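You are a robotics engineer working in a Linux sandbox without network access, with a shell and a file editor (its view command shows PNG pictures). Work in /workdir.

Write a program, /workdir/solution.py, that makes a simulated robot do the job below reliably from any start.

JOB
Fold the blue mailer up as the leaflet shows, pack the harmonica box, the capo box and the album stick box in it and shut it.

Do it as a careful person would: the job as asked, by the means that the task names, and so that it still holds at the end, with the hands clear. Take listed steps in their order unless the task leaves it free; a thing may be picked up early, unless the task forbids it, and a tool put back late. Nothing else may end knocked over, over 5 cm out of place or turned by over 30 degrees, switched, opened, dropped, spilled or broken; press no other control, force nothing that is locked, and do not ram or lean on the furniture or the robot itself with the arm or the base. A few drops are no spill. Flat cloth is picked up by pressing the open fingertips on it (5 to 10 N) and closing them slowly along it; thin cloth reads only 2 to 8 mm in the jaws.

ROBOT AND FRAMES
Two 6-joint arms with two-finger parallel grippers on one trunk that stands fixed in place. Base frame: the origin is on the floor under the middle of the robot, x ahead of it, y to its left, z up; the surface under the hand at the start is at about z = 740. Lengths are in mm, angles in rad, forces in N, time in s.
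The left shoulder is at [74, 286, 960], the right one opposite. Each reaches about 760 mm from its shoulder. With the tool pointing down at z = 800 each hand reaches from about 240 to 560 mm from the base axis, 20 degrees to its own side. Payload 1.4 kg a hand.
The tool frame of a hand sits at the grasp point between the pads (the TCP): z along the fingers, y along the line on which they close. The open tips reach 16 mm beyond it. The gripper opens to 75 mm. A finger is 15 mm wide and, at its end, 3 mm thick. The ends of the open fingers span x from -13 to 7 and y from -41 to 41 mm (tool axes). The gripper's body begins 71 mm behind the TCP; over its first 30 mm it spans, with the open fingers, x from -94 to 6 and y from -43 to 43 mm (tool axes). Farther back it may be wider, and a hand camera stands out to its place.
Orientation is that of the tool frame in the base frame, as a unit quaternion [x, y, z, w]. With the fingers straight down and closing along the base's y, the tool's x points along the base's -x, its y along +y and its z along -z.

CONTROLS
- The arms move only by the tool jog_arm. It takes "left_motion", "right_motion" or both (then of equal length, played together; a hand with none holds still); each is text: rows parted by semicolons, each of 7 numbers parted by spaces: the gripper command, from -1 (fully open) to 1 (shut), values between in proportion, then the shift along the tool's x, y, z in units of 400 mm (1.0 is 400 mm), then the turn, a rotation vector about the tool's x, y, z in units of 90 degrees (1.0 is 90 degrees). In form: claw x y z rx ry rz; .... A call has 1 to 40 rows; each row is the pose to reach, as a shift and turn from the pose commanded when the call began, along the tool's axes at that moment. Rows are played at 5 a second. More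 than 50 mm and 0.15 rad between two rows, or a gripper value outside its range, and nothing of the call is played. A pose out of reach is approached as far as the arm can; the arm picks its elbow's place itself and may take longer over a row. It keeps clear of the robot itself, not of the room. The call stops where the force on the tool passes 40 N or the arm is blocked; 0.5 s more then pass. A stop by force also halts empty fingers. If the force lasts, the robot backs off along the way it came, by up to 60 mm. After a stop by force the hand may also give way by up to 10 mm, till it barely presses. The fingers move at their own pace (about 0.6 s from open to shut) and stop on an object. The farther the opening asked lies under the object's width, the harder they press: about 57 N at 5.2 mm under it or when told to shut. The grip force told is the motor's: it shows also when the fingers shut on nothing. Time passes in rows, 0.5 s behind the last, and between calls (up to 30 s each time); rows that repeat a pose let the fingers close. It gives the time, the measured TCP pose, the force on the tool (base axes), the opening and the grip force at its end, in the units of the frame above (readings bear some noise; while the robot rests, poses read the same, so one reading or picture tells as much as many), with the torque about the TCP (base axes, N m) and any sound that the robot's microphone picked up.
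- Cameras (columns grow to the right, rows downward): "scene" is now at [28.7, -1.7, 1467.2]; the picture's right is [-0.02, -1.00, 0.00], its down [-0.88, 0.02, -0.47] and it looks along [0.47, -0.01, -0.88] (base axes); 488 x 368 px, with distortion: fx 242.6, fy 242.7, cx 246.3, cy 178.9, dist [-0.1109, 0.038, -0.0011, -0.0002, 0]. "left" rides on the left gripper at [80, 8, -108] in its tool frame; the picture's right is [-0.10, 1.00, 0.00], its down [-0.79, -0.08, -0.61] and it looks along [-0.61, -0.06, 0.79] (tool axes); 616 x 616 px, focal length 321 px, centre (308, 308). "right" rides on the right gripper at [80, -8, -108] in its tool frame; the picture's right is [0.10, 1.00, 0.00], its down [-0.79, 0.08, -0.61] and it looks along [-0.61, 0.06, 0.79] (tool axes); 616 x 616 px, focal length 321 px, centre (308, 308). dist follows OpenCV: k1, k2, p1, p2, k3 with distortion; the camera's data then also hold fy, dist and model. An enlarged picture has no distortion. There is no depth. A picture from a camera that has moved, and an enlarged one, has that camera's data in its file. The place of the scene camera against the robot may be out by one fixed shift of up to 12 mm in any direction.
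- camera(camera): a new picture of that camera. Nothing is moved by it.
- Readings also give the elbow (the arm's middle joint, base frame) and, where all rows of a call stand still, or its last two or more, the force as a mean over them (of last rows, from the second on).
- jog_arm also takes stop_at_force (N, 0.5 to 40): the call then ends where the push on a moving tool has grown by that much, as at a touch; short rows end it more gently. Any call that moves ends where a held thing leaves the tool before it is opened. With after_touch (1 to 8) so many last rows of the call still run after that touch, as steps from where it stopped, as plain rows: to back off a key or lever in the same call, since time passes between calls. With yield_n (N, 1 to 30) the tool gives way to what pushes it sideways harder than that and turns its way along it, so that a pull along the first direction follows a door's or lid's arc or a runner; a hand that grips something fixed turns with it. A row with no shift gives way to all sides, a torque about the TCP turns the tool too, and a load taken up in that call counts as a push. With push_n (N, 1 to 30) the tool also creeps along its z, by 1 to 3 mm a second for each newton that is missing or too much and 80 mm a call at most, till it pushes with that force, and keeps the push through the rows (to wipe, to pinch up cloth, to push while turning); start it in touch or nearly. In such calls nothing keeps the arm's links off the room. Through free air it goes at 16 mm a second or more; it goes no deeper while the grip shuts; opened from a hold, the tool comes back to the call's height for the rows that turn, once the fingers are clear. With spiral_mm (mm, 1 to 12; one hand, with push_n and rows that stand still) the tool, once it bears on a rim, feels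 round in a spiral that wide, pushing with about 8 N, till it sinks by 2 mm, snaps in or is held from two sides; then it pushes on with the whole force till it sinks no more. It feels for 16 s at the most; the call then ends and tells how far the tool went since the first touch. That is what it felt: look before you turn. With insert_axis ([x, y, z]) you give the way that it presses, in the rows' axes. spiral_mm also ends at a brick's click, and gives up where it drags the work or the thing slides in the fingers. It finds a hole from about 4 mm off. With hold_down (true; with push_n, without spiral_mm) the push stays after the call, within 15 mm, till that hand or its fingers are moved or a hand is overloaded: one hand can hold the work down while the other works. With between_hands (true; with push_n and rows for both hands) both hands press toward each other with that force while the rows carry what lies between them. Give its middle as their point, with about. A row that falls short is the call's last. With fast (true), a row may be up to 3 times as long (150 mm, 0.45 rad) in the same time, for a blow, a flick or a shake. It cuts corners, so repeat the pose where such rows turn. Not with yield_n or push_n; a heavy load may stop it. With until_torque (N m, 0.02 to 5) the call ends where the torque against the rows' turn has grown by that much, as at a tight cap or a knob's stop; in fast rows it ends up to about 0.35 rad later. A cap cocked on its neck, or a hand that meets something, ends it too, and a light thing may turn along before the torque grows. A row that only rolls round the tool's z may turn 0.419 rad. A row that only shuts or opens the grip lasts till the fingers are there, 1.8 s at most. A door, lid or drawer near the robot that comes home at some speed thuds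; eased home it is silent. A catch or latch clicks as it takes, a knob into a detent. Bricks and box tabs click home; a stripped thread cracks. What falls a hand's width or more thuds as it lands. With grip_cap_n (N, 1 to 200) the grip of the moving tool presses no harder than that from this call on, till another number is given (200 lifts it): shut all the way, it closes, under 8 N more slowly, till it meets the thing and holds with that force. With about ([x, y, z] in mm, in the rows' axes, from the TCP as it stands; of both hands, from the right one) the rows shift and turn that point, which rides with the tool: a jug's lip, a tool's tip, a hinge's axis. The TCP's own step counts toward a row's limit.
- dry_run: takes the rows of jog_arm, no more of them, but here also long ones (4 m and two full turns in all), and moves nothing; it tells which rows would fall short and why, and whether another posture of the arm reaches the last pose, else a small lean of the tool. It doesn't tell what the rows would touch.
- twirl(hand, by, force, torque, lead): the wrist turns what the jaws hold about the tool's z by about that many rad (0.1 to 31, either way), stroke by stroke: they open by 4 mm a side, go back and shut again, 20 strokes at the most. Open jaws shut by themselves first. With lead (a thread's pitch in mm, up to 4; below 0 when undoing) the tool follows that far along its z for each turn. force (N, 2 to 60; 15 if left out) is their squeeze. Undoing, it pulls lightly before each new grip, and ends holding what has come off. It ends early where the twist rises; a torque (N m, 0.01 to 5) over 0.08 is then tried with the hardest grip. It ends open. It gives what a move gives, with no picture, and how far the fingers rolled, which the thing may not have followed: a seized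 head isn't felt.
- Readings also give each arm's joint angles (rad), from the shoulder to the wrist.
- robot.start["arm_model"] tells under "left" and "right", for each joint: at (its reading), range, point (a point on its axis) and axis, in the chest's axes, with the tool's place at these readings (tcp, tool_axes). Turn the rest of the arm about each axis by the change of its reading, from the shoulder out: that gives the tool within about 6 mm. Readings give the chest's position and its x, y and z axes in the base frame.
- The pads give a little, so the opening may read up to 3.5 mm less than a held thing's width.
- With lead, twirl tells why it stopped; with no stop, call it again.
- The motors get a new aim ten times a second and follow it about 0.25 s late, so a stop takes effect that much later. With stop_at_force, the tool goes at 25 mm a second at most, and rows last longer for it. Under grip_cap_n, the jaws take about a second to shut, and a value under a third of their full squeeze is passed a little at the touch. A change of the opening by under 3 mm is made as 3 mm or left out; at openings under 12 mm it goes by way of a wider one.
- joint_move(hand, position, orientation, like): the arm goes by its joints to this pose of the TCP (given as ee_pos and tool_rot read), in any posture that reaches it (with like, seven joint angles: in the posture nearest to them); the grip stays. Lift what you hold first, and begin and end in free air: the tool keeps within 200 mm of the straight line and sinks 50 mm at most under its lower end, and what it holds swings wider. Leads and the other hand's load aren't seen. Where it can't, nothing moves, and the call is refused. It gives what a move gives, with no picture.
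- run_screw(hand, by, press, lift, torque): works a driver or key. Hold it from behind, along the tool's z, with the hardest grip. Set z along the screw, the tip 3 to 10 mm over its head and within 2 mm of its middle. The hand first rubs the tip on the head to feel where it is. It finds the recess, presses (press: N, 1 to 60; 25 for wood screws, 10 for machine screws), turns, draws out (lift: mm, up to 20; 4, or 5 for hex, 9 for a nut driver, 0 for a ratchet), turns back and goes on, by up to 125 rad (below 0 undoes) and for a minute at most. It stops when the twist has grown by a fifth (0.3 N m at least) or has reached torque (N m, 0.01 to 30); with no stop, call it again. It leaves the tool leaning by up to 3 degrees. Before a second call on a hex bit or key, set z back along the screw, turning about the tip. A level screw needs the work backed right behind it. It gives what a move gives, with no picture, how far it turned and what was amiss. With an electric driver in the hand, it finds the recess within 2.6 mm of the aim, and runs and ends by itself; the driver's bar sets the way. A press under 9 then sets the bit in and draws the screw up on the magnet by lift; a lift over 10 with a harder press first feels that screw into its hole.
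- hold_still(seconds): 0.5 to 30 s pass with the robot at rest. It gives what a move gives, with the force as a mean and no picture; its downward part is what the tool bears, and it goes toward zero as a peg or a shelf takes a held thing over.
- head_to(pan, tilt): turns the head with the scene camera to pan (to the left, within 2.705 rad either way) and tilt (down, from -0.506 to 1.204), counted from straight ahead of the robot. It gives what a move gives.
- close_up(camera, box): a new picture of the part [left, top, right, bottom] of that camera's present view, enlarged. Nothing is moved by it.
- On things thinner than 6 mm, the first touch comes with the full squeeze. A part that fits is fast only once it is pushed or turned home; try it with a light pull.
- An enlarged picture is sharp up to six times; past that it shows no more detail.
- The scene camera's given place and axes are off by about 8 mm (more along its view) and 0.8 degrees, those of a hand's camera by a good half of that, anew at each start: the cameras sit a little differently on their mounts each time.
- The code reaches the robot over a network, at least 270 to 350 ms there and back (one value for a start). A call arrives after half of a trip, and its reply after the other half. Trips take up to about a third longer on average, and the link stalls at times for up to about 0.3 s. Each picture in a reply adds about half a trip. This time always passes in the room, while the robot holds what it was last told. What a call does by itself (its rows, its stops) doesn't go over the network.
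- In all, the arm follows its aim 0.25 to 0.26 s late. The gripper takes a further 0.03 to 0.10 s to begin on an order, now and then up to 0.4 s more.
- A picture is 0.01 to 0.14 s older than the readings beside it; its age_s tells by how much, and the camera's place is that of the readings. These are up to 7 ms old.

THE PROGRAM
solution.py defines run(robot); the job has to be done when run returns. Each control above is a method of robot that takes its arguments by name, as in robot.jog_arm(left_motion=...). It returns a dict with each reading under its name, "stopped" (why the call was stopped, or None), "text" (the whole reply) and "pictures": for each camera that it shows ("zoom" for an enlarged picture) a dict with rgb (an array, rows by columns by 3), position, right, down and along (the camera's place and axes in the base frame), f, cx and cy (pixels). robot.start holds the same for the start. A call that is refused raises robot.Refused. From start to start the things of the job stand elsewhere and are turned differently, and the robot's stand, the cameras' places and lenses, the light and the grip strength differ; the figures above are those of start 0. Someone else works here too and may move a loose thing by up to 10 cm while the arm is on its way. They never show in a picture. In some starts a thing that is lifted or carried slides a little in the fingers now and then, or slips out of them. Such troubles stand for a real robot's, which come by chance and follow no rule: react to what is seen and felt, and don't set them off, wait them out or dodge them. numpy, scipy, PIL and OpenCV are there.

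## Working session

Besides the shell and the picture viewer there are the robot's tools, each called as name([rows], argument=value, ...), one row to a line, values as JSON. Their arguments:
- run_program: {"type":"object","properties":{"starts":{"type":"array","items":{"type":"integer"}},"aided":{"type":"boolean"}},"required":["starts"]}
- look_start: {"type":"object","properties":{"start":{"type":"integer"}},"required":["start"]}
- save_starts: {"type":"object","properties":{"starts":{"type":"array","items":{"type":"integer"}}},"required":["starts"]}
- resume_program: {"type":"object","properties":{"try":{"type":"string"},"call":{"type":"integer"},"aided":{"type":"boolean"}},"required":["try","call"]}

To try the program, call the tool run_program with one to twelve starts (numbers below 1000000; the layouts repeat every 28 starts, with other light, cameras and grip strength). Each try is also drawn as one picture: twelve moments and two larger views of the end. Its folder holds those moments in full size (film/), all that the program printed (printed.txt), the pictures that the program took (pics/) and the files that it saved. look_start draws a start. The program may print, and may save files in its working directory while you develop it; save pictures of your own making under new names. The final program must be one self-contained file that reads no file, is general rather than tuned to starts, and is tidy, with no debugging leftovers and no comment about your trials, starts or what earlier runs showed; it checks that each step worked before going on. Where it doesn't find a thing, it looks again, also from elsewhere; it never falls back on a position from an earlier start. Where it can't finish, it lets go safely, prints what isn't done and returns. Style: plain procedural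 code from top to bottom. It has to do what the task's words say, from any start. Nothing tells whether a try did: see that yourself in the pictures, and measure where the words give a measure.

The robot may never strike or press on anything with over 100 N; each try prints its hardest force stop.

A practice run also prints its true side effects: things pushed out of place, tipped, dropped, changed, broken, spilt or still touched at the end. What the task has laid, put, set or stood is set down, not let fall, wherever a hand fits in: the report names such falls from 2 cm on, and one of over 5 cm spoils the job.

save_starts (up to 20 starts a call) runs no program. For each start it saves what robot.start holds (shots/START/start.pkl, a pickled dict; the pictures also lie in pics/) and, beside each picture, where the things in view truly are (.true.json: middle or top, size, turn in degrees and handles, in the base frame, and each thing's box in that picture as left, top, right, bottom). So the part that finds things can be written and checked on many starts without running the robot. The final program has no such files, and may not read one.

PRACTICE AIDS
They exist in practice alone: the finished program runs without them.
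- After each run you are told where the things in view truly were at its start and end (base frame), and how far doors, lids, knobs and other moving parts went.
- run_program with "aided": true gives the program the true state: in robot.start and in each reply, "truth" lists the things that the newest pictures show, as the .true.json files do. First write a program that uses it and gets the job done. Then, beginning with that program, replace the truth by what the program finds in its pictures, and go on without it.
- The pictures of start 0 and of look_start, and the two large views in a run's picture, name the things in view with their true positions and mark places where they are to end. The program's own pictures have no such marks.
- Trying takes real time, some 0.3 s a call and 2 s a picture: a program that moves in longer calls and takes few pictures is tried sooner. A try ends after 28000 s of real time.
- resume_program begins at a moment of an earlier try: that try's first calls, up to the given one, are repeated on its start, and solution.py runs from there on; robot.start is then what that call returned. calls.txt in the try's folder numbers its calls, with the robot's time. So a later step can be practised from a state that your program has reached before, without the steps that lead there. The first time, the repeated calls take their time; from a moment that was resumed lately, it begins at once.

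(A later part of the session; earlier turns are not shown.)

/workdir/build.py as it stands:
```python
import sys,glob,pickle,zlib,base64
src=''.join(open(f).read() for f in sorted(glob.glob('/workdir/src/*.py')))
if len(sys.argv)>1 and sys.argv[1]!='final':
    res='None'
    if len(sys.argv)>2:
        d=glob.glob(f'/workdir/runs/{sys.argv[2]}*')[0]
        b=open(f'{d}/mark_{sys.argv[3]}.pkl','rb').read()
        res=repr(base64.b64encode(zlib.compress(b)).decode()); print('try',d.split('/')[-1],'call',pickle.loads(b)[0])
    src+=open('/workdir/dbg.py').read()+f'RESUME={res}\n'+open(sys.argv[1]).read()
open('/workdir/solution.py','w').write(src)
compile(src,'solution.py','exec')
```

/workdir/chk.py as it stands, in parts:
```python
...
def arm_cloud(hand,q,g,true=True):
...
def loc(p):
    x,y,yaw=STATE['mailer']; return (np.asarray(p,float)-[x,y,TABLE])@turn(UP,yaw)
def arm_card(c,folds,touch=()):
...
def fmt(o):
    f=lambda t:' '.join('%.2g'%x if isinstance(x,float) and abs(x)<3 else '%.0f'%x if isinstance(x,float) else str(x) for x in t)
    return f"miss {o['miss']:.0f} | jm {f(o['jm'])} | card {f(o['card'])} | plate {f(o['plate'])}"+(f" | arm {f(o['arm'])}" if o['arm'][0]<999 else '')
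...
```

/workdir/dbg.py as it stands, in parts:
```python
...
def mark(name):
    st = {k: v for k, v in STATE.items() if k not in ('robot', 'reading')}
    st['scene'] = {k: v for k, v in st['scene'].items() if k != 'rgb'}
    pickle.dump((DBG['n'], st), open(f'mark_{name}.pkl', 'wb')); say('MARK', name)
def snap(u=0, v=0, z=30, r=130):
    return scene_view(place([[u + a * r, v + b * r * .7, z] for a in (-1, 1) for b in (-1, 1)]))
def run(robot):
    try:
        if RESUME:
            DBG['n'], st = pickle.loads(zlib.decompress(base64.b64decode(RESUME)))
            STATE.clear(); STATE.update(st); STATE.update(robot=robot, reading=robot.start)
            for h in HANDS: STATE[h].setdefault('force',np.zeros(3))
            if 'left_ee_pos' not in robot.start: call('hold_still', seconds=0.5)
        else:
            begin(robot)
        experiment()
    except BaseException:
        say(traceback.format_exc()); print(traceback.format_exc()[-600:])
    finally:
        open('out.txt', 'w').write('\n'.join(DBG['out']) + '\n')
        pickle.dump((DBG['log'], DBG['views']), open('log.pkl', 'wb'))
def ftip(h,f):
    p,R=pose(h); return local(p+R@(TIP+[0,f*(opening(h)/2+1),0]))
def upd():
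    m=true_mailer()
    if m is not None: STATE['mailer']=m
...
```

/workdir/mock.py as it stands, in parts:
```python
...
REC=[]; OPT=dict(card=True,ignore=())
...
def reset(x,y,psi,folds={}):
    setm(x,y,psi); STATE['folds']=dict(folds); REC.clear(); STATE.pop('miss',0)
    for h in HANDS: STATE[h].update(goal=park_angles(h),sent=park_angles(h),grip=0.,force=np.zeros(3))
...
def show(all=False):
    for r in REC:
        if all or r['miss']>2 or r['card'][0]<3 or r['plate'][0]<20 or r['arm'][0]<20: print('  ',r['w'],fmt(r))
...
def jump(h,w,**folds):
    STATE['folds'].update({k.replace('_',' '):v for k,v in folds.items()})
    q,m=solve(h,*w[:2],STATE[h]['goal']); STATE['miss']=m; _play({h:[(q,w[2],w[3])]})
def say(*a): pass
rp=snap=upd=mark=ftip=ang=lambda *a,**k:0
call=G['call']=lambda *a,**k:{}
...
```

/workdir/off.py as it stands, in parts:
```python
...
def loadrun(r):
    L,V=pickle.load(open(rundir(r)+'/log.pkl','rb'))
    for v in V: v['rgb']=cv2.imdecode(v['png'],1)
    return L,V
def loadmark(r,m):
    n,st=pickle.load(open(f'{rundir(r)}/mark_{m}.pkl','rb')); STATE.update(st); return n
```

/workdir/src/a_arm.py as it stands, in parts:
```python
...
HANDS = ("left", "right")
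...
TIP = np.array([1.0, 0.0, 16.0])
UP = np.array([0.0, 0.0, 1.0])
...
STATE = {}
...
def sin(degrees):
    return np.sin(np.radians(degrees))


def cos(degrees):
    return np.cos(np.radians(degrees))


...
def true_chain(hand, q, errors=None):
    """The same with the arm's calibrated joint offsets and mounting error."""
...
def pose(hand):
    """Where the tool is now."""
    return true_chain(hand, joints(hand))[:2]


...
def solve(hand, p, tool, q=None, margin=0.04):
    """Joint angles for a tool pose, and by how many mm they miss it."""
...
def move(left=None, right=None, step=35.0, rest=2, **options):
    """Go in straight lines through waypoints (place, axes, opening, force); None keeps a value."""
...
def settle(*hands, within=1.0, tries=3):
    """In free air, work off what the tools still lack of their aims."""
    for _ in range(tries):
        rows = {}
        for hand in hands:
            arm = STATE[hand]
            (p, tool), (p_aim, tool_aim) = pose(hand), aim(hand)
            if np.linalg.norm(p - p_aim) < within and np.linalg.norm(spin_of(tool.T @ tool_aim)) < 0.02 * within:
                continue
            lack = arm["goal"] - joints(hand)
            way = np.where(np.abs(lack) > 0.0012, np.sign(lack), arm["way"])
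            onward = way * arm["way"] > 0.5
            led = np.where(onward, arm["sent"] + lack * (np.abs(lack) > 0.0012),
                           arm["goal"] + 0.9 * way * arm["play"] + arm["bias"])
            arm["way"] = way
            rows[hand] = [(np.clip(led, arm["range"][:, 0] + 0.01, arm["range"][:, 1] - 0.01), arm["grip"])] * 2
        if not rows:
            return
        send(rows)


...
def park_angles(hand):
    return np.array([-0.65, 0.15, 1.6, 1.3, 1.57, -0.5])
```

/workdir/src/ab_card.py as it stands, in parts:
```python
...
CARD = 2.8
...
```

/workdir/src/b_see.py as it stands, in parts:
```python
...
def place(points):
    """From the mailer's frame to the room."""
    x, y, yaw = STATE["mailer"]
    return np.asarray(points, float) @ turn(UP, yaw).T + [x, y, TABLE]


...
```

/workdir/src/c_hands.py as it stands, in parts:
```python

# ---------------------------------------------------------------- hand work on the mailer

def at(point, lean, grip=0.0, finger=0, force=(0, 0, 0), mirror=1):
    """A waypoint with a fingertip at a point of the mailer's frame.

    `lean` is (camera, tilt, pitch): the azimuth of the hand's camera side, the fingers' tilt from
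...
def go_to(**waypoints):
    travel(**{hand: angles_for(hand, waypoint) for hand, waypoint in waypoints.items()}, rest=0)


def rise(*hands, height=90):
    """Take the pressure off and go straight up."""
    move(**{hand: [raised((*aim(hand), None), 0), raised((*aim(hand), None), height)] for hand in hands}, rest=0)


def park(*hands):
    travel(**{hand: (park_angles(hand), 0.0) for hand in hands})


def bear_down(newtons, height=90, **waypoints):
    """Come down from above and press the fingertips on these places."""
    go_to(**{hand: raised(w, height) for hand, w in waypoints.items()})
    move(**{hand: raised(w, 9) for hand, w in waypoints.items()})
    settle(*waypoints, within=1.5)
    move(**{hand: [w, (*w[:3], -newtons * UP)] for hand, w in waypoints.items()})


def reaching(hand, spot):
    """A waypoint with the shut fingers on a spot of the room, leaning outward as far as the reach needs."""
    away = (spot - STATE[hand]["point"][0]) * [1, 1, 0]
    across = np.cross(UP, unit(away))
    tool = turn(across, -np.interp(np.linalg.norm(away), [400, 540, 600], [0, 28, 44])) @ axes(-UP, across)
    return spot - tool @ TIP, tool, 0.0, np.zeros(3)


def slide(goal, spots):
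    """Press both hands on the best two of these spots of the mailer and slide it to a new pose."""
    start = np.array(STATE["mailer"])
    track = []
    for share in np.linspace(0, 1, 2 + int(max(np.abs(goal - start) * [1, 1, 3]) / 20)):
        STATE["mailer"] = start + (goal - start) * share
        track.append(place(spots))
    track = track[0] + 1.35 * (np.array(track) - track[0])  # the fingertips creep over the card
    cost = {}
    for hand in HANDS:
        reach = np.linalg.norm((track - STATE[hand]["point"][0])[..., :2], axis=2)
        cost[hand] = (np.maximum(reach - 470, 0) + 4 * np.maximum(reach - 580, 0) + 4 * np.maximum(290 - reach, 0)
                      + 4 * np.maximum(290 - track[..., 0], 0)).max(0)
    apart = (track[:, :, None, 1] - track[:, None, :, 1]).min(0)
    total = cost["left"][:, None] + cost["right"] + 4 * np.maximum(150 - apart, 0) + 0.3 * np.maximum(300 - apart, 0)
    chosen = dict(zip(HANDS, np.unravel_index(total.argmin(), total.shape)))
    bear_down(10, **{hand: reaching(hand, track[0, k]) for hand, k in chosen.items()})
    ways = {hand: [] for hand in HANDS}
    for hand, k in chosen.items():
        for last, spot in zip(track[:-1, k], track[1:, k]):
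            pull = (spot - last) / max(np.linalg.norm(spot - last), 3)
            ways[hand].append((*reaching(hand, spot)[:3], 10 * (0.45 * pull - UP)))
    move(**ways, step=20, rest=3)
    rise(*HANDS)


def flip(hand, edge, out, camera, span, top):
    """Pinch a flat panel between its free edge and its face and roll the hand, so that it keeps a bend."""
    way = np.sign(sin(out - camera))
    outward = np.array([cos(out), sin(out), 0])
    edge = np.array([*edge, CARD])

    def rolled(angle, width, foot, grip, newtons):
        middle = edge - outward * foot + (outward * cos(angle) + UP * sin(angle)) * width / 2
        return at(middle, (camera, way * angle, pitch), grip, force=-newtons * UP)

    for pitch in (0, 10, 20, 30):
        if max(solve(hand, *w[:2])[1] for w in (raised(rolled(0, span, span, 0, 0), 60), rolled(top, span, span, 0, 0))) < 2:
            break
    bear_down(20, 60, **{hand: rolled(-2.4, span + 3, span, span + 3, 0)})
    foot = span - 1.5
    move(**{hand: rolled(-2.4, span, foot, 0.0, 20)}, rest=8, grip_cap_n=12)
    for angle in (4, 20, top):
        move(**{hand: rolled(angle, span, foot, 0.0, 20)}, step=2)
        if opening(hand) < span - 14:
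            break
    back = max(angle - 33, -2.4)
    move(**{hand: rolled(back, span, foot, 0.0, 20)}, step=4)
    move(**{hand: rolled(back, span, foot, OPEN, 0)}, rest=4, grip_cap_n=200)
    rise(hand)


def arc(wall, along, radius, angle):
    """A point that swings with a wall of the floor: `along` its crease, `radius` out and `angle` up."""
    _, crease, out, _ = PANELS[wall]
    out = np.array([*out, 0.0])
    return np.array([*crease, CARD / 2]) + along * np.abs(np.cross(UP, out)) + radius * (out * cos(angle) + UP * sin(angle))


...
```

View /workdir/start0/pics/000_scene.png

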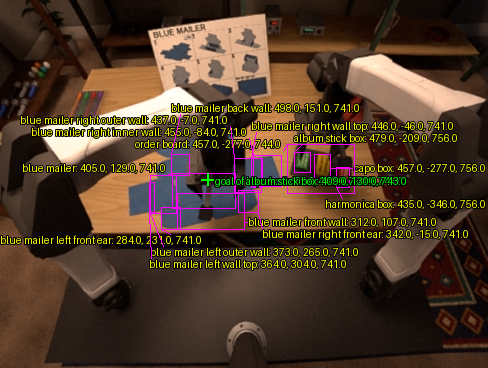

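```bash
cd /workdir; cat runs/030_start0/out.txt; ls runs/030_start0 runs/030_start0/film; tail -8 runs/030_start0/calls.txt | cut -c1-200; cat runs/029_start0/out.txt
```

```text
[149] before rise l tip [-135.9  -29.6    1.6] err [-1.2 -1.  -1.2] F [-1 -5 10] op 0  | bw=91 fw=15 l=10 lbe=-1 lfe=1 liw=6 llw=28 low=-1 lwt=-5 rbe=-1 rfe=1 rlw=-1 | off [43 96 37] tilt 0 z742
[149] before rise r tip [138.6 -42.6  -1.3] err [ 2.6 -2.5 -4.1] F [-3  1 11] op 0  | bw=91 fw=15 l=10 lbe=-1 lfe=1 liw=6 llw=28 low=-1 lwt=-5 rbe=-1 rfe=1 rlw=-1 | off [43 96 37] tilt 0 z742
[150] [506.8 162.9 -42. ]
[154] Traceback (most recent call last):
  File "solution.py", line 797, in run
    experiment()
    ~~~~~~~~~~^^
  File "solution.py", line 829, in experiment
    bear_down(18,left=at((-45,27,CARD),(180,0,20))); upd()
    ~~~~~~~~~^^^^^^^^^^^^^^^^^^^^^^^^^^^^^^^^^^^^^^
  File "solution.py", line 658, in bear_down
    settle(*waypoints, within=1.5)
    ~~~~~~^^^^^^^^^^^^^^^^^^^^^^^^
  File "solution.py", line 278, in settle
    send(rows)
    ~~~~^^^^^^
  File "solution.py", line 181, in send
    reply = call("jog_arm", **motions, **options)
  File "solution.py", line 744, in call
    r = _call(name, **kw); DBG['n'] += 1
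  File "solution.py", line 66, in call
    reply = getattr(STATE["robot"], name)(**arguments)
           ~~~~~~~~~~~~^^
Refused: row 1 steps farther than a row can; nothing moved

runs/030_start0:
calls.txt
film
film.png
log.pkl
out.txt
pics
printed.txt
solution.py

runs/030_start0/film:
00_282s.png
01_298s.png
02_298s.png
03_315s.png
04_315s.png
05_334s.png
06_334s.png
07_352s.png
08_352s.png
09_372s.png
10_372s.png
11_373s.png
147 354.9 s jog_arm
148 356.9 s jog_arm
149 359.1 s jog_arm
150 361.3 s jog_arm
151 362.8 s jog_arm
152 367.4 s jog_arm
153 370.6 s jog_arm
154 372.4 s jog_arm
[125] hold r tip [ 69.5 -26.6   0.4] err [ 1.5  1.4 -2.4] F [ 3 -4 13] op 0  | bw=16 fw=14 liw=16 llw=20 riw=16 rwt=-1
[126] under l tip [-78.7 196.5   7.8] err [-3.7 -1.9 -5.8] F [-2  3 -2] op 0  | bw=16 fw=15 llw=37 riw=16 rwt=-1 | off [ 4  9 -5] tilt 0 z741
[127] 30 l tip [-77.7 180.7  64.9] err [-2.7  0.4 -6.5] F [-2  3 -2] op 0  | bw=30 fw=15 llw=54 riw=16 rwt=-1 | off [ 5 12 -6] tilt 0 z742
[128] 55 l tip [-81.8 138.  104.8] err [-6.8  1.6 -7.2] F [-2  4 -3] op 0  | bw=55 fw=15 l=3 llw=50 rfe=1 riw=16 row=2 | off [ 5 12 -7] tilt 2 z745
[129] 75 l tip [-83.5  97.9 110.1] err [-11.5   9.1  -2.4] F [-5  5  0] op 0  | bw=79 fw=15 l=4 llw=50 rfe=1 riw=16 row=1 | off [ 7 13 -7] tilt 1 z743
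[130] 95 l tip [-69.9  47.8  93.3] err [-1.9 -2.9 -2.7] F [1 0 1] op 0  | bw=110 fw=15 l=4 llw=27 rfe=1 | off [ 5 10 -5] tilt 0 z741
[131] 116 l tip [-67.5  11.1  78.4] err [-2.5 -8.5 -3.9] F [-1  3  0] op 0  | bw=132 fw=15 l=3 llw=27 rfe=1 rlw=-3 | off [ 5  9 -5] tilt 0 z741
[132] r tip [ 70.2 -23.   -0.7] err [ 2.   4.1 -3.5] F [ 1 -2 11] op 0  | bw=132 fw=15 l=3 llw=27 rfe=1 rlw=-3 | off [ 5  9 -5] tilt 0 z741
[133] l tip [-67.4   8.   76.4] err [-2.4 -7.4 -3.7] F [0 2 1] op 0  | bw=130 fw=15 l=2 llw=27 rfe=1 rlw=-1 | off [ 4  3 -3] tilt 0 z741
[134] alone l tip [-67.    7.7  76.1] err [-2.  -7.7 -4. ] F [-1  2  0] op 0  | bw=130 l=2 llw=27 lwt=-1 rfe=1 riw=16 rlw=-1 | off [ 4  2 -2] tilt 0 z741
[135] 130 l tip [-67.3  -8.   64.4] err [ -2.3 -10.4  -4.4] F [0 3 2] op 0  | bw=136 l=3 lbe=-2 llw=27 lwt=-1 rfe=1 riw=16 rlw=-1 | off [ 3 -9  1] tilt 0 z741
[136] 140 l tip [-65.7 -16.3  54.7] err [-0.7 -7.9 -3.2] F [0 1 5] op 0  | bw=138 l=3 lbe=-5 llw=27 lwt=-1 rfe=1 riw=16 rlw=-1 | off [  4 -20   3] tilt 0 z741
[137] 148 l tip [-64.7 -17.6  50.3] err [ 0.3 -2.   2.3] F [-1  2  8] op 0  | bw=141 l=3 lbe=-8 llw=27 lwt=-1 rfe=1 riw=16 rlw=-1 | off [  4 -20   3] tilt 0 z741
[139] l tip [-64.6 -19.   48.8] err [ 0.4 -3.4  0.8] F [0 2 6] op 0  | bw=142 l=3 lbe=-12 llw=27 lwt=-1 rfe=1 riw=16 rlw=-1 | off [  4 -20   3] tilt 0 z741
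[140] away l tip [-201.9   88.2  108.6] err [-1.9  0.7  0.9] F [ 1 -3  0] op 0  | fw=15 lbe=-1 liw=17 llw=27 lwt=-1 rbe=-1 rfe=1 riw=16 | off [  3 -27   5] tilt 0 z741
[141] bw=83 l=1 lbe=-1 liw=17 llw=27 lwt=-1 | off [  3 -27   5] tilt 0 z741
[142] MARK back
```

```bash
cd /workdir; python3 -c "
import cv2,numpy as np
fs=['runs/030_start0/film/%s.png'%n for n in ('06_334s','07_352s','09_372s','11_373s')]
L=[cv2.imread(f) for f in fs]; print([x.shape for x in L])
L=[cv2.resize(x,(640,480)) for x in L]
cv2.imwrite('tmp/m.png',np.vstack([np.hstack(L[:2]),np.hstack(L[2:])]))"; tail -16 runs/030_start0/calls.txt
```

```text
[(400, 640, 3), (400, 640, 3), (400, 640, 3), (400, 640, 3)]
139 334.3 s hold_still
140 339.4 s jog_arm
141 344.8 s jog_arm
142 345.1 s close_up
143 349.4 s jog_arm
144 351.3 s jog_arm
145 352.5 s jog_arm
146 353.7 s jog_arm
147 354.9 s jog_arm
148 356.9 s jog_arm
149 359.1 s jog_arm
150 361.3 s jog_arm
151 362.8 s jog_arm
152 367.4 s jog_arm
153 370.6 s jog_arm
154 372.4 s jog_arm
```

View /workdir/tmp/m.png

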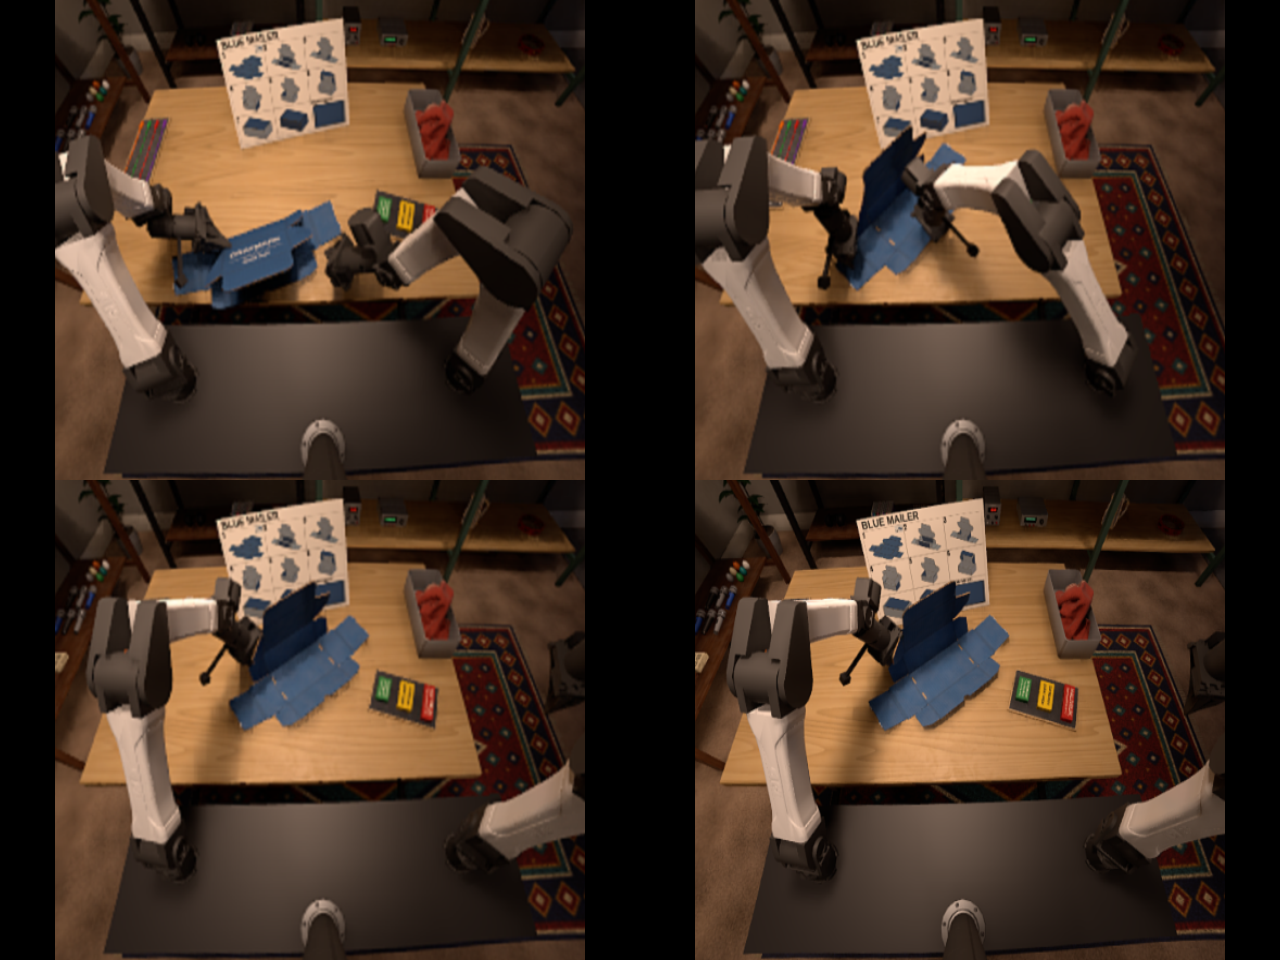

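```bash
cd /workdir; cat > t.py <<'E'
from mock import *
L,V=loadrun('030')
loadmark('029','back'); print(STATE['mailer'])
st=STATE['mailer'].copy()
p=place([3,-27,0]); STATE['mailer']=np.array([p[0],p[1],st[2]+5]); print(STATE['mailer'])
f={'back':83,'front':15,'left wing':27,'left inner':17,'right inner':16}
q0={h:park_angles(h) for h in HANDS}
n,name,a,tr,m=L[0]
for s in np.linspace(0,1,11):
    for h in HANDS:
        q=q0[h]+(a[h][2]-q0[h])*s
        c=arm_cloud(h,q,0); print('%.1f'%s,h,loc(true_chain(h,q)[0]),arm_card(c,f),end=' | ')
    print()
for n,name,a,tr,m in L[:7]:
    b={t['name']:t for t in tr}.get('blue mailer'); print(n,b and (b['centre'],b['yaw']))
E
python3 t.py
```

```text
[387.7 193.8 -73. ]
[362.8 183.  -68. ]
0.0 left [-321.8   20.8  253.2] (np.float64(183.97639232863938), 'body', 'flap') | 0.0 right [ 609.7 -326.2  253.6] (np.float64(183.29760544184148), 'upper', 'table') | 
0.1 left [-303.5   27.7  238.2] (np.float64(161.3969757947603), 'body', 'flap') | 0.1 right [ 601.  -274.2  244.7] (np.float64(183.2740577944562), 'upper', 'table') | 
0.2 left [-284.6   32.6  223.2] (np.float64(138.5589885084206), 'body', 'flap') | 0.2 right [ 582.3 -222.1  234.4] (np.float64(183.24876296477157), 'upper', 'table') | 
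0.3 left [-265.3   35.4  208.3] (np.float64(115.45858705523834), 'body', 'flap') | 0.3 right [ 553.3 -171.9  222.7] (np.float64(183.22225286373646), 'upper', 'table') | 
0.4 left [-245.9   36.2  193.4] (np.float64(92.03254019435079), 'body', 'flap') | 0.4 right [ 514.4 -125.7  209.8] (np.float64(183.19508495756736), 'upper', 'table') | 
0.5 left [-226.5   35.   178.7] (np.float64(68.98801077265774), 'body', 'flap') | 0.5 right [466.1 -85.3 195.6] (np.float64(183.16783054509983), 'upper', 'table') | 
0.6 left [-207.5   31.8  164.2] (np.float64(45.97738146261987), 'fing', 'left wing') | 0.6 right [409.5 -52.6 180.2] (np.float64(183.14106274426274), 'upper', 'table') | 
0.7 left [-188.9   26.6  149.9] (np.float64(22.58574818672004), 'fing', 'left wing') | 0.7 right [346.  -29.3 163.7] (np.float64(155.661311796683), 'tip', 'right inner') | 
0.8 left [-171.    19.5  135.8] (np.float64(0.6154777995282248), 'fing', 'left wing') | 0.8 right [277.2 -16.7 146.2] (np.float64(93.95673548537691), 'body', 'right wing') | 
0.9 left [-154.1   10.6  122.1] (np.float64(-1.297887048146335), 'fing', 'left wing') | 0.9 right [205.1 -16.  127.7] (np.float64(58.48727426828086), 'body', 'right wing') | 
1.0 left [-138.3    0.   108.8] (np.float64(-1.2177175693313769), 'fing', 'left wing') | 1.0 right [131.9 -27.7 108.4] (np.float64(35.217097429345635), 'body', 'right wing') | 
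143 ([382.0, 155.0, 742.0], -70.0)
144 ([494.0, 170.0, 742.0], -40.0)
145 ([494.0, 170.0, 742.0], -40.0)
146 ([494.0, 170.0, 742.0], -40.0)
147 ([494.0, 170.0, 742.0], -40.0)
148 ([494.0, 170.0, 742.0], -40.0)
149 ([517.0, 161.0, 742.0], -45.0)
```

```bash
cd /workdir; python3 - <<'E'
import re
s=open('src/c_hands.py').read()
a=s.index('def slide(goal, spots):'); b=s.index('def flip(')
s=s[:a]+'''def along_slide(goal, what):
    """What a function gives at each stage of a slide of the mailer to a new pose."""
    start = np.array(STATE["mailer"])
    stages = []
    for share in np.linspace(0, CREEP, 2 + int(max(np.abs(goal - start) * [1, 1, 3]) / 20)):
        STATE["mailer"] = start + (goal - start) * share
        stages.append(what())
    STATE["mailer"] = start
    return stages


def slide(goal, **holds):
    """Press the hands on the mailer, each as its function gives, and slide it to a new pose."""
    ways = {hand: along_slide(goal, hold) for hand, hold in holds.items()}
    bear_down(10, **{hand: way[0] for hand, way in ways.items()})
    for hand, way in ways.items():
        steps = np.diff([p + tool @ TIP for p, tool, _, _ in way], axis=0)
        ways[hand] = [(*w[:3], 10 * (0.45 * step / max(np.linalg.norm(step), 3) - UP)) for w, step in zip(way[1:], steps)]
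    move(**ways, step=20, rest=3)
    rise(*ways)


def slide_flat(goal, spots):
    """Slide the flat blank by the two of these spots that the hands reach best."""
    track = np.array(along_slide(goal, lambda: place(spots)))
    cost = {}
    for hand in HANDS:
        reach = np.linalg.norm((track - STATE[hand]["point"][0])[..., :2], axis=2)
        cost[hand] = (np.maximum(reach - 470, 0) + 4 * np.maximum(reach - 580, 0) + 4 * np.maximum(290 - reach, 0)
                      + 4 * np.maximum(290 - track[..., 0], 0)).max(0)
    apart = (track[:, :, None, 1] - track[:, None, :, 1]).min(0)
    total = cost["left"][:, None] + cost["right"] + 4 * np.maximum(150 - apart, 0) + 0.3 * np.maximum(300 - apart, 0)
    left, right = np.unravel_index(total.argmin(), total.shape)
    slide(goal, left=lambda: reaching("left", place(spots[left])), right=lambda: reaching("right", place(spots[right])))


'''+s[b:]
s=s.replace('''# ---------------------------------------------------------------- hand work on the mailer
''','''# ---------------------------------------------------------------- hand work on the mailer

CREEP = 1.25  # how much farther sliding fingertips go than the card under them

''')
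open('src/c_hands.py','w').write(s)
s=open('src/a_arm.py').read()
s=s.replace('''            rows[hand] = [(np.clip(led, arm["range"][:, 0] + 0.01, arm["range"][:, 1] - 0.01), arm["grip"])] * 2''','''            led = arm["sent"] + np.clip(led - arm["sent"], -0.04, 0.04)
            rows[hand] = [(np.clip(led, arm["range"][:, 0] + 0.01, arm["range"][:, 1] - 0.01), arm["grip"])] * 2''')
open('src/a_arm.py','w').write(s)
s=open('dbg.py').read()
s=s.replace("            if 'left_ee_pos' not in robot.start: call('hold_still', seconds=0.5)\n","            call('hold_still', seconds=0.5)\n")
open('dbg.py','w').write(s)
E
cat > e.py <<'E'
def ear(end,top,m=1):
    t=-1 if end=='front' else 1
    o=(0,0,52)
    E=lambda r,a,F=0,z=34: at((100+r*cos(a),t*(62-r*sin(a)),z),o,force=F*np.array([-sin(a),-t*cos(a),0]),mirror=m)
    h='right' if m>0 else 'left'
    move(**{h:[E(90,-14,0,60),E(85,-14),E(44,-22)]}); rp(h,'behind ear')
    for a in (30,70,100,top):
        move(**{h:[E(42,a-20,1.5),E(42,a,1.5)]},step=10); rp(h,a)
    call('hold_still',seconds=6); snap(60*m,0,50,150)
    move(**{h:[E(42,100),E(42,70),at((150,0,50),o,mirror=m),at((200,0,70),o,mirror=m)]}); rp(h,'out')
def experiment():
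    upd(); say(STATE['mailer'])
    slide(np.array([405,190,10-90.]),left=lambda:at((-140,-25,CARD),(180,0,0)),right=lambda:at((140,-25,CARD),(0,0,25))); upd(); say(STATE['mailer'])
    park('right')
    bear_down(18,left=at((-45,27,CARD),(180,0,20))); upd()
    u=55; o=(0,30,30); g=45
    go_to(right=at((u,-140,50),(0,10,30),g,1)); move(right=at((u,-140,7),o,g,1)); settle('right')
    move(right=[at((u,-140,5),o,g,1),at((u,-122,5),o,g,1)],step=8); rp('right','under',ftip('right',1))
    B=lambda a,F=0: at(arc('front',u,np.interp(a,[60,100],[58,52]),a),(0,np.interp(a,[50,110],[30,55]),30),np.interp(a,[60,110],[45,30]),1,force=F*np.array([0,sin(a),cos(a)]))
    move(right=[B(a,min(a/15,3.5)) for a in range(10,91,10)],step=12); rp('right',90)
    move(right=[B(a,4) for a in range(100,141,10)],step=12); rp('right',140)
    call('hold_still',seconds=8); snap(20,-40,40,170); rp('right')
    move(right=[B(a) for a in (125,110,90,70)]+[at((u+10,-110,60),(0,35,30),30,1),at((150,-110,70),(0,10,40),0,0)]); rp('right','away')
    rise('left',height=12); upd(); bear_down(18,14,left=at((-62,5,CARD),(180,0,28))); upd()
    mark('front')
    ear('front',122); upd()
    ear('back',122); upd()
    snap(30,0,50,190)
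    mark('ears')
E
cat > t.py <<'E'
from mock import *
import mock
exec(open('e.py').read())
reset(363,183,22,{'back':83,'front':15,'left wing':27,'left inner':17,'right inner':16})
_s=slide
def slide(g,**k):
    _s(g,**k); STATE['mailer']=g
OPT['ignore']=('front','right front ear','right back ear','right inner')
experiment(); show(True)
E
python3 t.py
```

```text
   slide:688 miss 0 | jm 0.26 4 | card 8 body flap | plate 86 body | arm 124 body body
   slide:688 miss 0 | jm 0.61 3 | card 20 body left wing | plate 74 j5 | arm 124 body body
   slide:688 miss 0 | jm 0.6 3 | card 21 body left wing | plate 61 j5* | arm 124 body body
   slide:692 miss 0 | jm 0.65 3 | card -10 mot lid | plate 77 j5* | arm 124 body body
   slide:693 miss 0 | jm 0.66 6 | card -10 mot lid | plate 134 j5 | arm 124 body body
   experiment:14 miss 0 | jm 0.24 4 | card 52 body right wing | plate 157 tip | arm 159 body body
   experiment:15 miss 0 | jm 0.7 6 | card 0.55 body lid | plate 175 body | arm 536 body upper
   experiment:15 miss 0 | jm 0.79 6 | card -1.4 body lid | plate 176 j5 | arm 537 elb elb
   experiment:15 miss 0 | jm 0.79 6 | card -1.4 body lid | plate 151 j5* | arm 540 elb elb
   experiment:17 miss 0 | jm 0.29 4 | card 67 fing table | plate 67 body | arm 57 body* tip
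   experiment:17 miss 0 | jm 0.98 3 | card 20 fing table | plate 12 body | arm 59 body* tip
   experiment:18 miss 0 | jm 0.98 3 | card 18 fing table | plate 12 body | arm 57 body* fing
   experiment:20 miss 0 | jm 1 3 | card 25 fing table | plate 36 body | arm 34 body* tip
   experiment:21 miss 0 | jm 0.83 4 | card 31 body front | plate 51 j4* | arm 27 body fing
   experiment:23 miss 0 | jm 0.84 4 | card 38 body front | plate 52 body | arm 30 body fing
   experiment:24 miss 0 | jm 0.79 6 | card -1.4 body lid | plate 155 j5* | arm 137 body body
   experiment:24 miss 0 | jm 0.7 6 | card -1.2 body left wing | plate 148 j5 | arm 147 body body
   experiment:24 miss 0 | jm 0.7 6 | card 1.2 body left wing | plate 147 j5 | arm 158 body body
   experiment:24 miss 0 | jm 0.7 6 | card 0.23 body left wing | plate 122 j5* | arm 162 body body
   ear:6 miss 0 | jm 0.7 5 | card 26 cam table | plate 115 body | arm 158 body body
   ear:8 miss 0 | jm 0.73 5 | card 26 cam table | plate 149 body | arm 154 body body
   ear:8 miss 0 | jm 0.73 5 | card 24 cam right inner | plate 182 body | arm 131 body* tip
   ear:8 miss 0 | jm 0.75 5 | card 6 cam right inner | plate 187 body* | arm 109 body* tip
   ear:8 miss 0 | jm 0.77 5 | card 5 cam right inner | plate 176 body* | arm 96 body* tip
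   ear:10 miss 0 | jm 0.67 5 | card 6 cam right inner | plate 190 body | arm 112 body fing
   ear:6 miss 0 | jm 0.66 5 | card -1.4 body right wing | plate 191 elb | arm 158 body body
   ear:8 miss 0 | jm 0.69 5 | card -1.2 fing right wing | plate 197 elb* | arm 154 body body
   ear:8 miss 0 | jm 0.71 5 | card -1.2 body right wing | plate 216 elb* | arm 130 body* tip
   ear:8 miss 0 | jm 0.73 5 | card -0.34 body right wing | plate 214 elb* | arm 108 body* tip
   ear:8 miss 0 | jm 0.75 5 | card -1.4 body right wing | plate 206 elb | arm 94 body* tip
   ear:10 miss 0 | jm 0.67 5 | card -0.34 body right wing | plate 214 elb | arm 112 body fing
```

```bash
cd /workdir; cat > t.py <<'E'
from mock import *
import itertools
def E(t,a,r,z,az,p,m=1,off=3.5):
    return at((100+r*cos(a)+off*sin(a),t*(62-r*sin(a)+off*cos(a)),z),(t*az,0,p),mirror=m)
for (x,y,psi,h,m,side) in ((405,190,10,'right',1,'right'),(405,90,0,'left',-1,'left')):
  for t,end in ((1,'back'),(-1,'front')):
    print(h,end)
    for a,r,z,az,p in ((-10,75,42,15,58),(-10,46,42,15,58),(0,46,42,12,58),(20,46,42,-3,58),(40,46,42,-20,56),(60,45,42,-30,52),(90,44,40,-30,45),(130,44,36,-30,40),(140,44,36,-30,40)):
        f={'back':84,'front':87,'left wing':27,'left inner':17,'right inner':16,f'{side} {end} ear':max(a,0)}
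        if t<0: f[f'{side} back ear']=80
        reset(x,y,psi,f); OPT['ignore']=(f'{side} {end} ear',)
        o='left' if m>0 else 'right'
        jump(o,at((-55,0,CARD),(180,0,28),mirror=m)); REC.clear()
        STATE[h]['goal']=solve(h,*E(t,a,r,z,az,p,m)[:2])[0]
        jump(h,E(t,a,r,z,az,p,m)); print('  ',a,fmt(REC[-1]))
E
python3 t.py
```

```text
right back
   -10 miss 16 | jm -0.12 3 | card 16 cam table | plate 138 elb | arm 191 body tip
   -10 miss 13 | jm -0.1 3 | card 8 body right wing | plate 134 elb | arm 163 body fing
   0 miss 0 | jm 0.28 3 | card 7 body right wing | plate 161 elb | arm 162 body fing
   20 miss 0 | jm 0.62 5 | card 7 fing right wing | plate 221 elb | arm 160 body fing
   40 miss 0 | jm 0.87 5 | card 11 body right wing | plate 216 j4 | arm 142 body body
   60 miss 0 | jm 1.1 5 | card 10 body right wing | plate 193 j4 | arm 116 body body
   90 miss 0 | jm 1.2 5 | card 6 body right wing | plate 200 body | arm 84 body body
   130 miss 0 | jm 1.2 3 | card -1.3 body lid | plate 206 body | arm 47 body body
   140 miss 0 | jm 1.1 3 | card -1.4 body right wing | plate 209 body | arm 42 body body
right front
   -10 miss 0 | jm 0.75 3 | card 17 cam table | plate 134 j4 | arm 189 body tip
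   -10 miss 0 | jm 0.81 3 | card 17 cam table | plate 132 j4 | arm 162 body fing
   0 miss 0 | jm 0.78 5 | card 17 cam table | plate 147 j4 | arm 162 body fing
   20 miss 0 | jm 0.6 5 | card 17 cam table | plate 175 body | arm 160 body fing
   40 miss 0 | jm 0.52 6 | card 23 cam table | plate 195 body | arm 142 body body
   60 miss 0 | jm 0.29 4 | card 18 body right wing | plate 182 elb | arm 116 body body
   90 miss 0 | jm 0.32 4 | card 2.9 body right wing | plate 171 elb | arm 84 body body
   130 miss 0 | jm 0.37 4 | card -2.1 j5 flap | plate 163 elb | arm 47 body body
   140 miss 0 | jm 0.4 4 | card -4 j5 flap | plate 165 elb | arm 42 body body
left back
   -10 miss 20 | jm 0.04 4 | card 30 cam table | plate 209 elb | arm 186 fing body
   -10 miss 17 | jm 0.04 4 | card 12 body left wing | plate 210 elb | arm 159 fing body
   0 miss 9 | jm 0.04 6 | card 9 body left wing | plate 230 elb | arm 160 fing body
   20 miss 0 | jm 0.28 6 | card 11 body left wing | plate 202 j5 | arm 160 fing body
   40 miss 0 | jm 0.59 5 | card 7 body left wing | plate 148 j5 | arm 142 body body
   60 miss 0 | jm 0.71 3 | card 1.5 body left wing | plate 128 j5 | arm 116 body body
   90 miss 0 | jm 0.74 3 | card 1.2 body left wing | plate 133 j5 | arm 84 body body
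   130 miss 0 | jm 0.84 3 | card -1.4 body left wing | plate 149 j5 | arm 47 body body
   140 miss 0 | jm 0.86 3 | card -1.4 body left wing | plate 154 j5 | arm 42 body body
left front
   -10 miss 0 | jm 0.29 6 | card 17 cam table | plate 63 j5 | arm 189 tip body
   -10 miss 0 | jm 0.51 6 | card 17 cam table | plate 58 j5 | arm 162 fing body
   0 miss 0 | jm 0.42 6 | card 17 cam table | plate 73 j5 | arm 162 fing body
   20 miss 1 | jm 0.04 6 | card 18 cam table | plate 128 j5 | arm 160 fing body
   40 miss 18 | jm 0.04 6 | card 17 body left wing | plate 166 body | arm 131 body body
   60 miss 23 | jm 0.04 6 | card -0.69 body left wing | plate 177 body | arm 100 body body
   90 miss 11 | jm 0.04 6 | card -1.3 body left wing | plate 175 body | arm 76 body body
   130 miss 0 | jm 0.047 6 | card 2.2 body left wing | plate 161 body | arm 47 body body
   140 miss 0 | jm 0.069 6 | card 9 body left wing | plate 156 body | arm 42 body body
```

```bash
cd /workdir; cat > t.py <<'E'
from mock import *
import itertools
def E(t,a,r,z,lean,m=1,off=3.5):
    return at((100+r*cos(a)+off*sin(a),t*(62-r*sin(a)+off*cos(a)),z),lean,mirror=m)
for (x,y,psi,h,m,side) in ((405,190,10,'right',1,'right'),(405,90,0,'left',-1,'left')):
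  for t,end,P in ((1,'back',[(-10,75,35,(-90,-50,0)),(-10,42,35,(-90,-50,0)),(10,42,35,(-90,-50,5)),(40,42,35,(-90,-50,20)),(60,42,35,(-90,-50,25)),(90,42,35,(-90,-50,28)),(135,42,35,(-90,-50,32))]),
     (-1,'front',[(a,42,35,(0,0,30)) for a in (-20,10,40,90,135)])):
    print(h,end)
    for a,r,z,lean in P:
        f={'back':84,'front':87,'left wing':27,'left inner':17,'right inner':16,f'{side} {end} ear':max(a,0)}
        if t<0: f[f'{side} back ear']=80
        reset(x,y,psi,f); OPT['ignore']=(f'{side} {end} ear',)
        o='left' if m>0 else 'right'
        jump(o,at((-55,0,CARD),(180,0,28),mirror=m)); 
        if a==-20: print('   holder',fmt(REC[-1]))
        REC.clear()
        STATE[h]['goal']=solve(h,*E(t,a,r,z,lean,m)[:2])[0]
        jump(h,E(t,a,r,z,lean,m)); print('  ',a,fmt(REC[-1]))
E
python3 t.py
```

```text
right back
   -10 miss 3 | jm -0.11 3 | card 32 body right inner | plate 135 elb | arm 195 body tip
   -10 miss 1 | jm -0.01 3 | card 12 body right wing | plate 135 elb | arm 166 body tip
   10 miss 0 | jm 0.74 3 | card 14 body right wing | plate 188 elb | arm 166 body tip
   40 miss 0 | jm 0.92 5 | card 19 body right wing | plate 162 cam | arm 159 body tip
   60 miss 0 | jm 1 5 | card 17 body right wing | plate 140 cam | arm 148 body body
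   90 miss 0 | jm 1.1 4 | card 5 body right wing | plate 123 cam | arm 126 body body
   135 miss 0 | jm 1 4 | card -1.3 body right wing | plate 121 cam | arm 93 body body
right front
   holder miss 0 | jm 0.72 6 | card 6 body left wing | plate 140 j5 | arm 545 upper upper
   -20 miss 0 | jm 1.1 5 | card 25 fing front | plate 131 body | arm 102 body body
   10 miss 0 | jm 1 4 | card 28 fing front | plate 152 body | arm 105 body body
   40 miss 0 | jm 0.98 4 | card 26 fing front | plate 171 body | arm 98 body body
   90 miss 0 | jm 0.9 4 | card 22 fing right back ear | plate 183 body | arm 70 body body
   135 miss 0 | jm 0.9 4 | card 16 fing front | plate 168 body | arm 43 body body
left back
   -10 miss 0 | jm 0.34 4 | card 34 body left inner | plate 202 elb | arm 195 tip body
   -10 miss 0 | jm 0.49 4 | card 30 body left wing | plate 206 cam | arm 166 tip body
   10 miss 0 | jm 0.66 5 | card 20 body left wing | plate 178 cam | arm 166 tip body
   40 miss 0 | jm 0.66 5 | card 17 body left wing | plate 123 cam | arm 159 tip body
   60 miss 0 | jm 0.68 5 | card 13 body left wing | plate 104 cam | arm 148 body body
   90 miss 0 | jm 0.72 3 | card 2.1 body left wing | plate 92 cam | arm 126 body body
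   135 miss 0 | jm 0.66 3 | card -1.3 fing left wing | plate 97 cam | arm 93 body body
left front
   holder miss 0 | jm 1.1 4 | card 4 j5 flap | plate 190 body | arm 340 upper body
   -20 miss 0 | jm 0.57 6 | card 25 fing front | plate 101 j5 | arm 102 body body
   10 miss 0 | jm 0.55 6 | card 28 fing front | plate 119 j5 | arm 105 body body
   40 miss 0 | jm 0.58 6 | card 26 fing front | plate 136 j5 | arm 98 body body
   90 miss 0 | jm 0.68 6 | card 13 body left wing | plate 150 j5 | arm 70 body body
   135 miss 0 | jm 0.79 6 | card 16 fing front | plate 142 j5 | arm 43 body body
```

```bash
cd /workdir; cat > e.py <<'E'
def ear(end,top,m=1):
    t=-1 if end=='front' else 1
    h='right' if m>0 else 'left'
    def E(a,r=42,F=0,z=35):
        lean=(0,0,30) if t<0 else (-90,-50,np.interp(a,[0,60,130],[6,27,40]))
        STATE.setdefault('folds',{})[f'{h} {end} ear']=max(a,0)
        return at((100+r*cos(a)+4*sin(a),t*(62-r*sin(a)+4*cos(a)),z),lean,force=F*np.array([-sin(a),-t*cos(a),0]),mirror=m)
    go_to(**{h:E(-10,95,0,70)})
    move(**{h:[E(-10,75),E(-14,44)]}); settle(h); rp(h,'behind ear')
    for a in (30,70,100,top):
        move(**{h:[E(b,42,1.5) for b in (a-20,a-10,a)]},step=10); rp(h,a)
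    call('hold_still',seconds=7); snap(60*m,0,50,150)
    move(**{h:[E(100),E(70),at((150,-10,55),(0,0,30) if t<0 else (-90,-50,25),mirror=m),at((200,-10,80),(0,0,30) if t<0 else (-90,-50,25),mirror=m)]}); rp(h,'out')
def experiment():
    upd(); say(STATE['mailer'])
    slide(np.array([405,180,10-90.]),left=lambda:at((-145,-30,CARD),(180,0,10)),right=lambda:at((140,-25,CARD),(0,0,25))); upd(); say(STATE['mailer'])
    park('right')
    bear_down(18,left=at((-45,22,CARD),(170,0,25))); upd()
    u=55; o=(0,30,30); g=45
    go_to(right=at((u,-140,50),(0,10,30),g,1)); move(right=at((u,-140,7),o,g,1)); settle('right')
    move(right=[at((u,-140,5),o,g,1),at((u,-122,5),o,g,1)],step=8); rp('right','under',ftip('right',1))
    B=lambda a,F=0: at(arc('front',u,np.interp(a,[60,100],[58,52]),a),(0,np.interp(a,[50,110],[30,55]),30),np.interp(a,[60,110],[45,30]),1,force=F*np.array([0,sin(a),cos(a)]))
    move(right=[B(a,min(a/15,3.5)) for a in range(10,91,10)],step=12); rp('right',90)
    move(right=[B(a,4) for a in range(100,141,10)],step=12); rp('right',140)
    call('hold_still',seconds=8); snap(20,-40,40,170); rp('right')
    move(right=[B(a) for a in (125,110,90,70)]+[at((u+10,-110,60),(0,35,30),30,1),at((150,-110,70),(0,10,40),0,0),at((220,-80,90),(0,10,40),0,0)]); rp('right','away')
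    rise('left',height=12); upd(); bear_down(18,14,left=at((-55,-5,CARD),(180,0,28))); upd()
    mark('front')
    ear('back',130); upd()
    ear('front',130); upd()
    snap(30,0,50,190)
    mark('ears')
E
cat > t.py <<'E'
from mock import *
import mock
exec(open('e.py').read())
reset(363,183,22,{'back':83,'front':15,'left wing':27,'left inner':17,'right inner':16})
_s=slide
def slide(g,**k):
    _s(g,**k); STATE['mailer']=g
def mark(n): STATE['folds']['front']=87
OPT['ignore']=('front','right front ear','right back ear','right inner')
experiment(); show()
E
python3 t.py; python3 build.py e.py 029 back
```

```text
   slide:692 miss 0 | jm 0.55 3 | card -15 mot left wing | plate 62 j5* | arm 145 body body
   slide:693 miss 0 | jm 0.59 6 | card -15 mot left wing | plate 127 j5 | arm 146 body body
   experiment:18 miss 0 | jm 0.59 6 | card -0.73 body lid | plate 175 body | arm 533 body upper
   experiment:18 miss 0 | jm 0.6 6 | card -1.3 body lid | plate 174 j5 | arm 534 body upper
   experiment:18 miss 0 | jm 0.6 6 | card -1.4 body lid | plate 151 j5* | arm 542 body* upper
   experiment:20 miss 0 | jm 0.93 3 | card 20 fing table | plate 12 body | arm 65 body* fing
   experiment:21 miss 0 | jm 0.93 3 | card 18 fing table | plate 12 body | arm 62 body* fing
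   experiment:27 miss 0 | jm 0.6 6 | card -1.4 body lid | plate 155 j5* | arm 213 body body
   experiment:27 miss 0 | jm 0.65 6 | card -0.25 body left wing | plate 140 j5 | arm 214 body body
try 029_start0 call 142
```

```bash
cd /workdir; sed -i 's/\[405,180,10-90.\]/[415,180,10-90.]/; s/at((-45,22,CARD),(170,0,25))/at((-40,20,CARD),(180,0,25))/' e.py; python3 t.py; python3 build.py e.py 029 back
```

```text
   slide:692 miss 0 | jm 0.56 3 | card -23 mot left wing | plate 64 j5* | arm 145 body body
   slide:693 miss 0 | jm 0.59 6 | card -23 mot left wing | plate 138 j5 | arm 146 body body
   experiment:18 miss 0 | jm 0.66 6 | card 2.8 body left wing | plate 184 body | arm 532 body upper
   experiment:18 miss 0 | jm 0.81 6 | card -1.4 body lid | plate 176 j5 | arm 533 body upper
   experiment:18 miss 0 | jm 0.81 6 | card -1.2 body lid | plate 150 j5* | arm 540 body* upper
   experiment:27 miss 0 | jm 0.81 6 | card -1.3 body lid | plate 155 j5* | arm 201 body body
try 029_start0 call 142
```

resume_program(try="029_start0", call=142, aided=true)

```text
start 0: the program ran to its end; ended at 420 s after 34 calls; force stops 0; side effects: band mailer is still touched; picture: runs/031_start0/film.png
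truly, at the start (base frame, mm): blue mailer middle [405.0, 129.0, 741.0], turned -77.0 degrees; harmonica box middle [435.0, -346.0, 756.0], turned 162.0 degrees; blue mailer inside top [409.0, 130.0, 743.0], turned -77.0 degrees; capo box middle [457.0, -277.0, 756.0], turned 162.0 degrees; album stick box middle [479.0, -209.0, 756.0], turned 162.0 degrees; blue mailer front wall middle [312.0, 107.0, 741.0], turned to 0.0 degrees (shut 90.0, open 0.0); blue mailer right front ear middle [342.0, -15.0, 741.0], turned to -0.0 degrees (shut 90.0, open 0.0); order board middle [457.0, -277.0, 744.0], turned 162.0 degrees; blue mailer right inner wall middle [455.0, -84.0, 741.0], turned to 0.0 degrees (shut 90.0, open 0.0); blue mailer right wall top middle [446.0, -46.0, 741.0], turned to 0.0 degrees (shut 90.0, open 0.0); blue mailer left front ear middle [284.0, 231.0, 741.0], turned to -0.0 degrees (shut 90.0, open 0.0); blue mailer right outer wall middle [437.0, -7.0, 741.0], turned to -0.0 degrees (shut 90.0, open 0.0); blue mailer left outer wall middle [373.0, 265.0, 741.0], turned to -0.0 degrees (shut 90.0, open 0.0); blue mailer back wall middle [498.0, 151.0, 741.0], turned to -0.0 degrees (shut 90.0, open 0.0); blue mailer right back ear middle [525.0, 28.0, 741.0], turned to 0.0 degrees (shut 90.0, open 0.0); blue mailer left wall top middle [364.0, 304.0, 741.0], turned to 0.0 degrees (shut 90.0, open 0.0)
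truly, at the end (base frame, mm): blue mailer middle [429.0, 183.0, 741.0], turned -69.0 degrees; harmonica box middle [435.0, -346.0, 756.0], turned 162.0 degrees; blue mailer inside top [433.0, 184.0, 743.0], turned -69.0 degrees; capo box middle [457.0, -277.0, 756.0], turned 162.0 degrees; album stick box middle [479.0, -209.0, 756.0], turned 162.0 degrees; blue mailer left outer wall middle [379.0, 313.0, 742.0], turned to 0.0 degrees (shut 90.0, open 0.0); blue mailer back wall middle [495.0, 208.0, 776.0], turned to 71.3 degrees (shut 90.0, open 0.0); blue mailer left back ear middle [450.0, 326.0, 775.0], turned to -0.7 degrees (shut 90.0, open 0.0); blue mailer front wall middle [343.0, 150.0, 757.0], turned to 25.0 degrees (shut 90.0, open 0.0); blue mailer left front ear middle [299.0, 268.0, 756.0], turned to -0.0 degrees (shut 90.0, open 0.0); blue mailer left wall top middle [365.0, 351.0, 742.0], turned to 0.7 degrees (shut 90.0, open 0.0); blue mailer right front ear middle [390.0, 32.0, 757.0], turned to 1.0 degrees (shut 90.0, open 0.0); blue mailer right inner wall middle [507.0, -20.0, 752.0], turned to 16.9 degrees (shut 90.0, open 0.0); blue mailer left inner wall middle [351.0, 386.0, 753.0], turned to 17.7 degrees (shut 90.0, open 0.0); blue mailer left lid wing middle [472.0, 324.0, 868.0], turned to 23.4 degrees (shut 90.0, open 0.0); blue mailer lid middle [523.0, 219.0, 865.0], turned to 0.0 degrees (shut 90.0, open 0.0)
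truly, parts that move: blue mailer front wall turns from 90 (shut) to 0 (open) degrees: 0 at the start, 0 to 51.7 on the way, 25 at the end; blue mailer right front ear turns from 90 (shut) to 0 (open) degrees: -0 at the start, -0 to 1.1 on the way, 1 at the end; blue mailer right inner wall turns from 90 (shut) to 0 (open) degrees: 0 at the start, 0 to 16.9 on the way, 16.9 at the end; blue mailer right wall top turns from 90 (shut) to 0 (open) degrees: 0 at the start, -0.1 to 0.2 on the way, 0.2 at the end; blue mailer left front ear turns from 90 (shut) to 0 (open) degrees: -0 at the start, -0 to -0 on the way, -0 at the end; blue mailer right outer wall turns from 90 (shut) to 0 (open) degrees: -0 at the start, -0 to -0 on the way, 0 at the end; blue mailer left outer wall turns from 90 (shut) to 0 (open) degrees: -0 at the start, -0 to 0.1 on the way, 0 at the end; blue mailer back wall turns from 90 (shut) to 0 (open) degrees: -0 at the start, -0 to 71.5 on the way, 71.3 at the end
e 811, in run
    experiment()
    ~~~~~~~~~~^^
  File "solution.py", line 857, in experiment
    ear('back',130); upd()
    ~~~^^^^^^^^^^^^
  File "solution.py", line 836, in ear
    go_to(**{h:E(-10,95,0,70)})
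    ~~~~~^^^^^^^^^^^^^^^^^^^^^^
  File "solution.py", line 646, in go_to
    travel(**{hand: angles_for(hand, waypoint) for hand, waypoint in waypoints.items()}, rest=0)
                    ~~~~~~~~~~^^^^^^^^^^^^^^^^
  File "solution.py", line 641, in angles_for
    raise Trouble(f"a place is out of the {hand} hand's reach")
<run_path>.Trouble: a place is out of the right hand's reach
```

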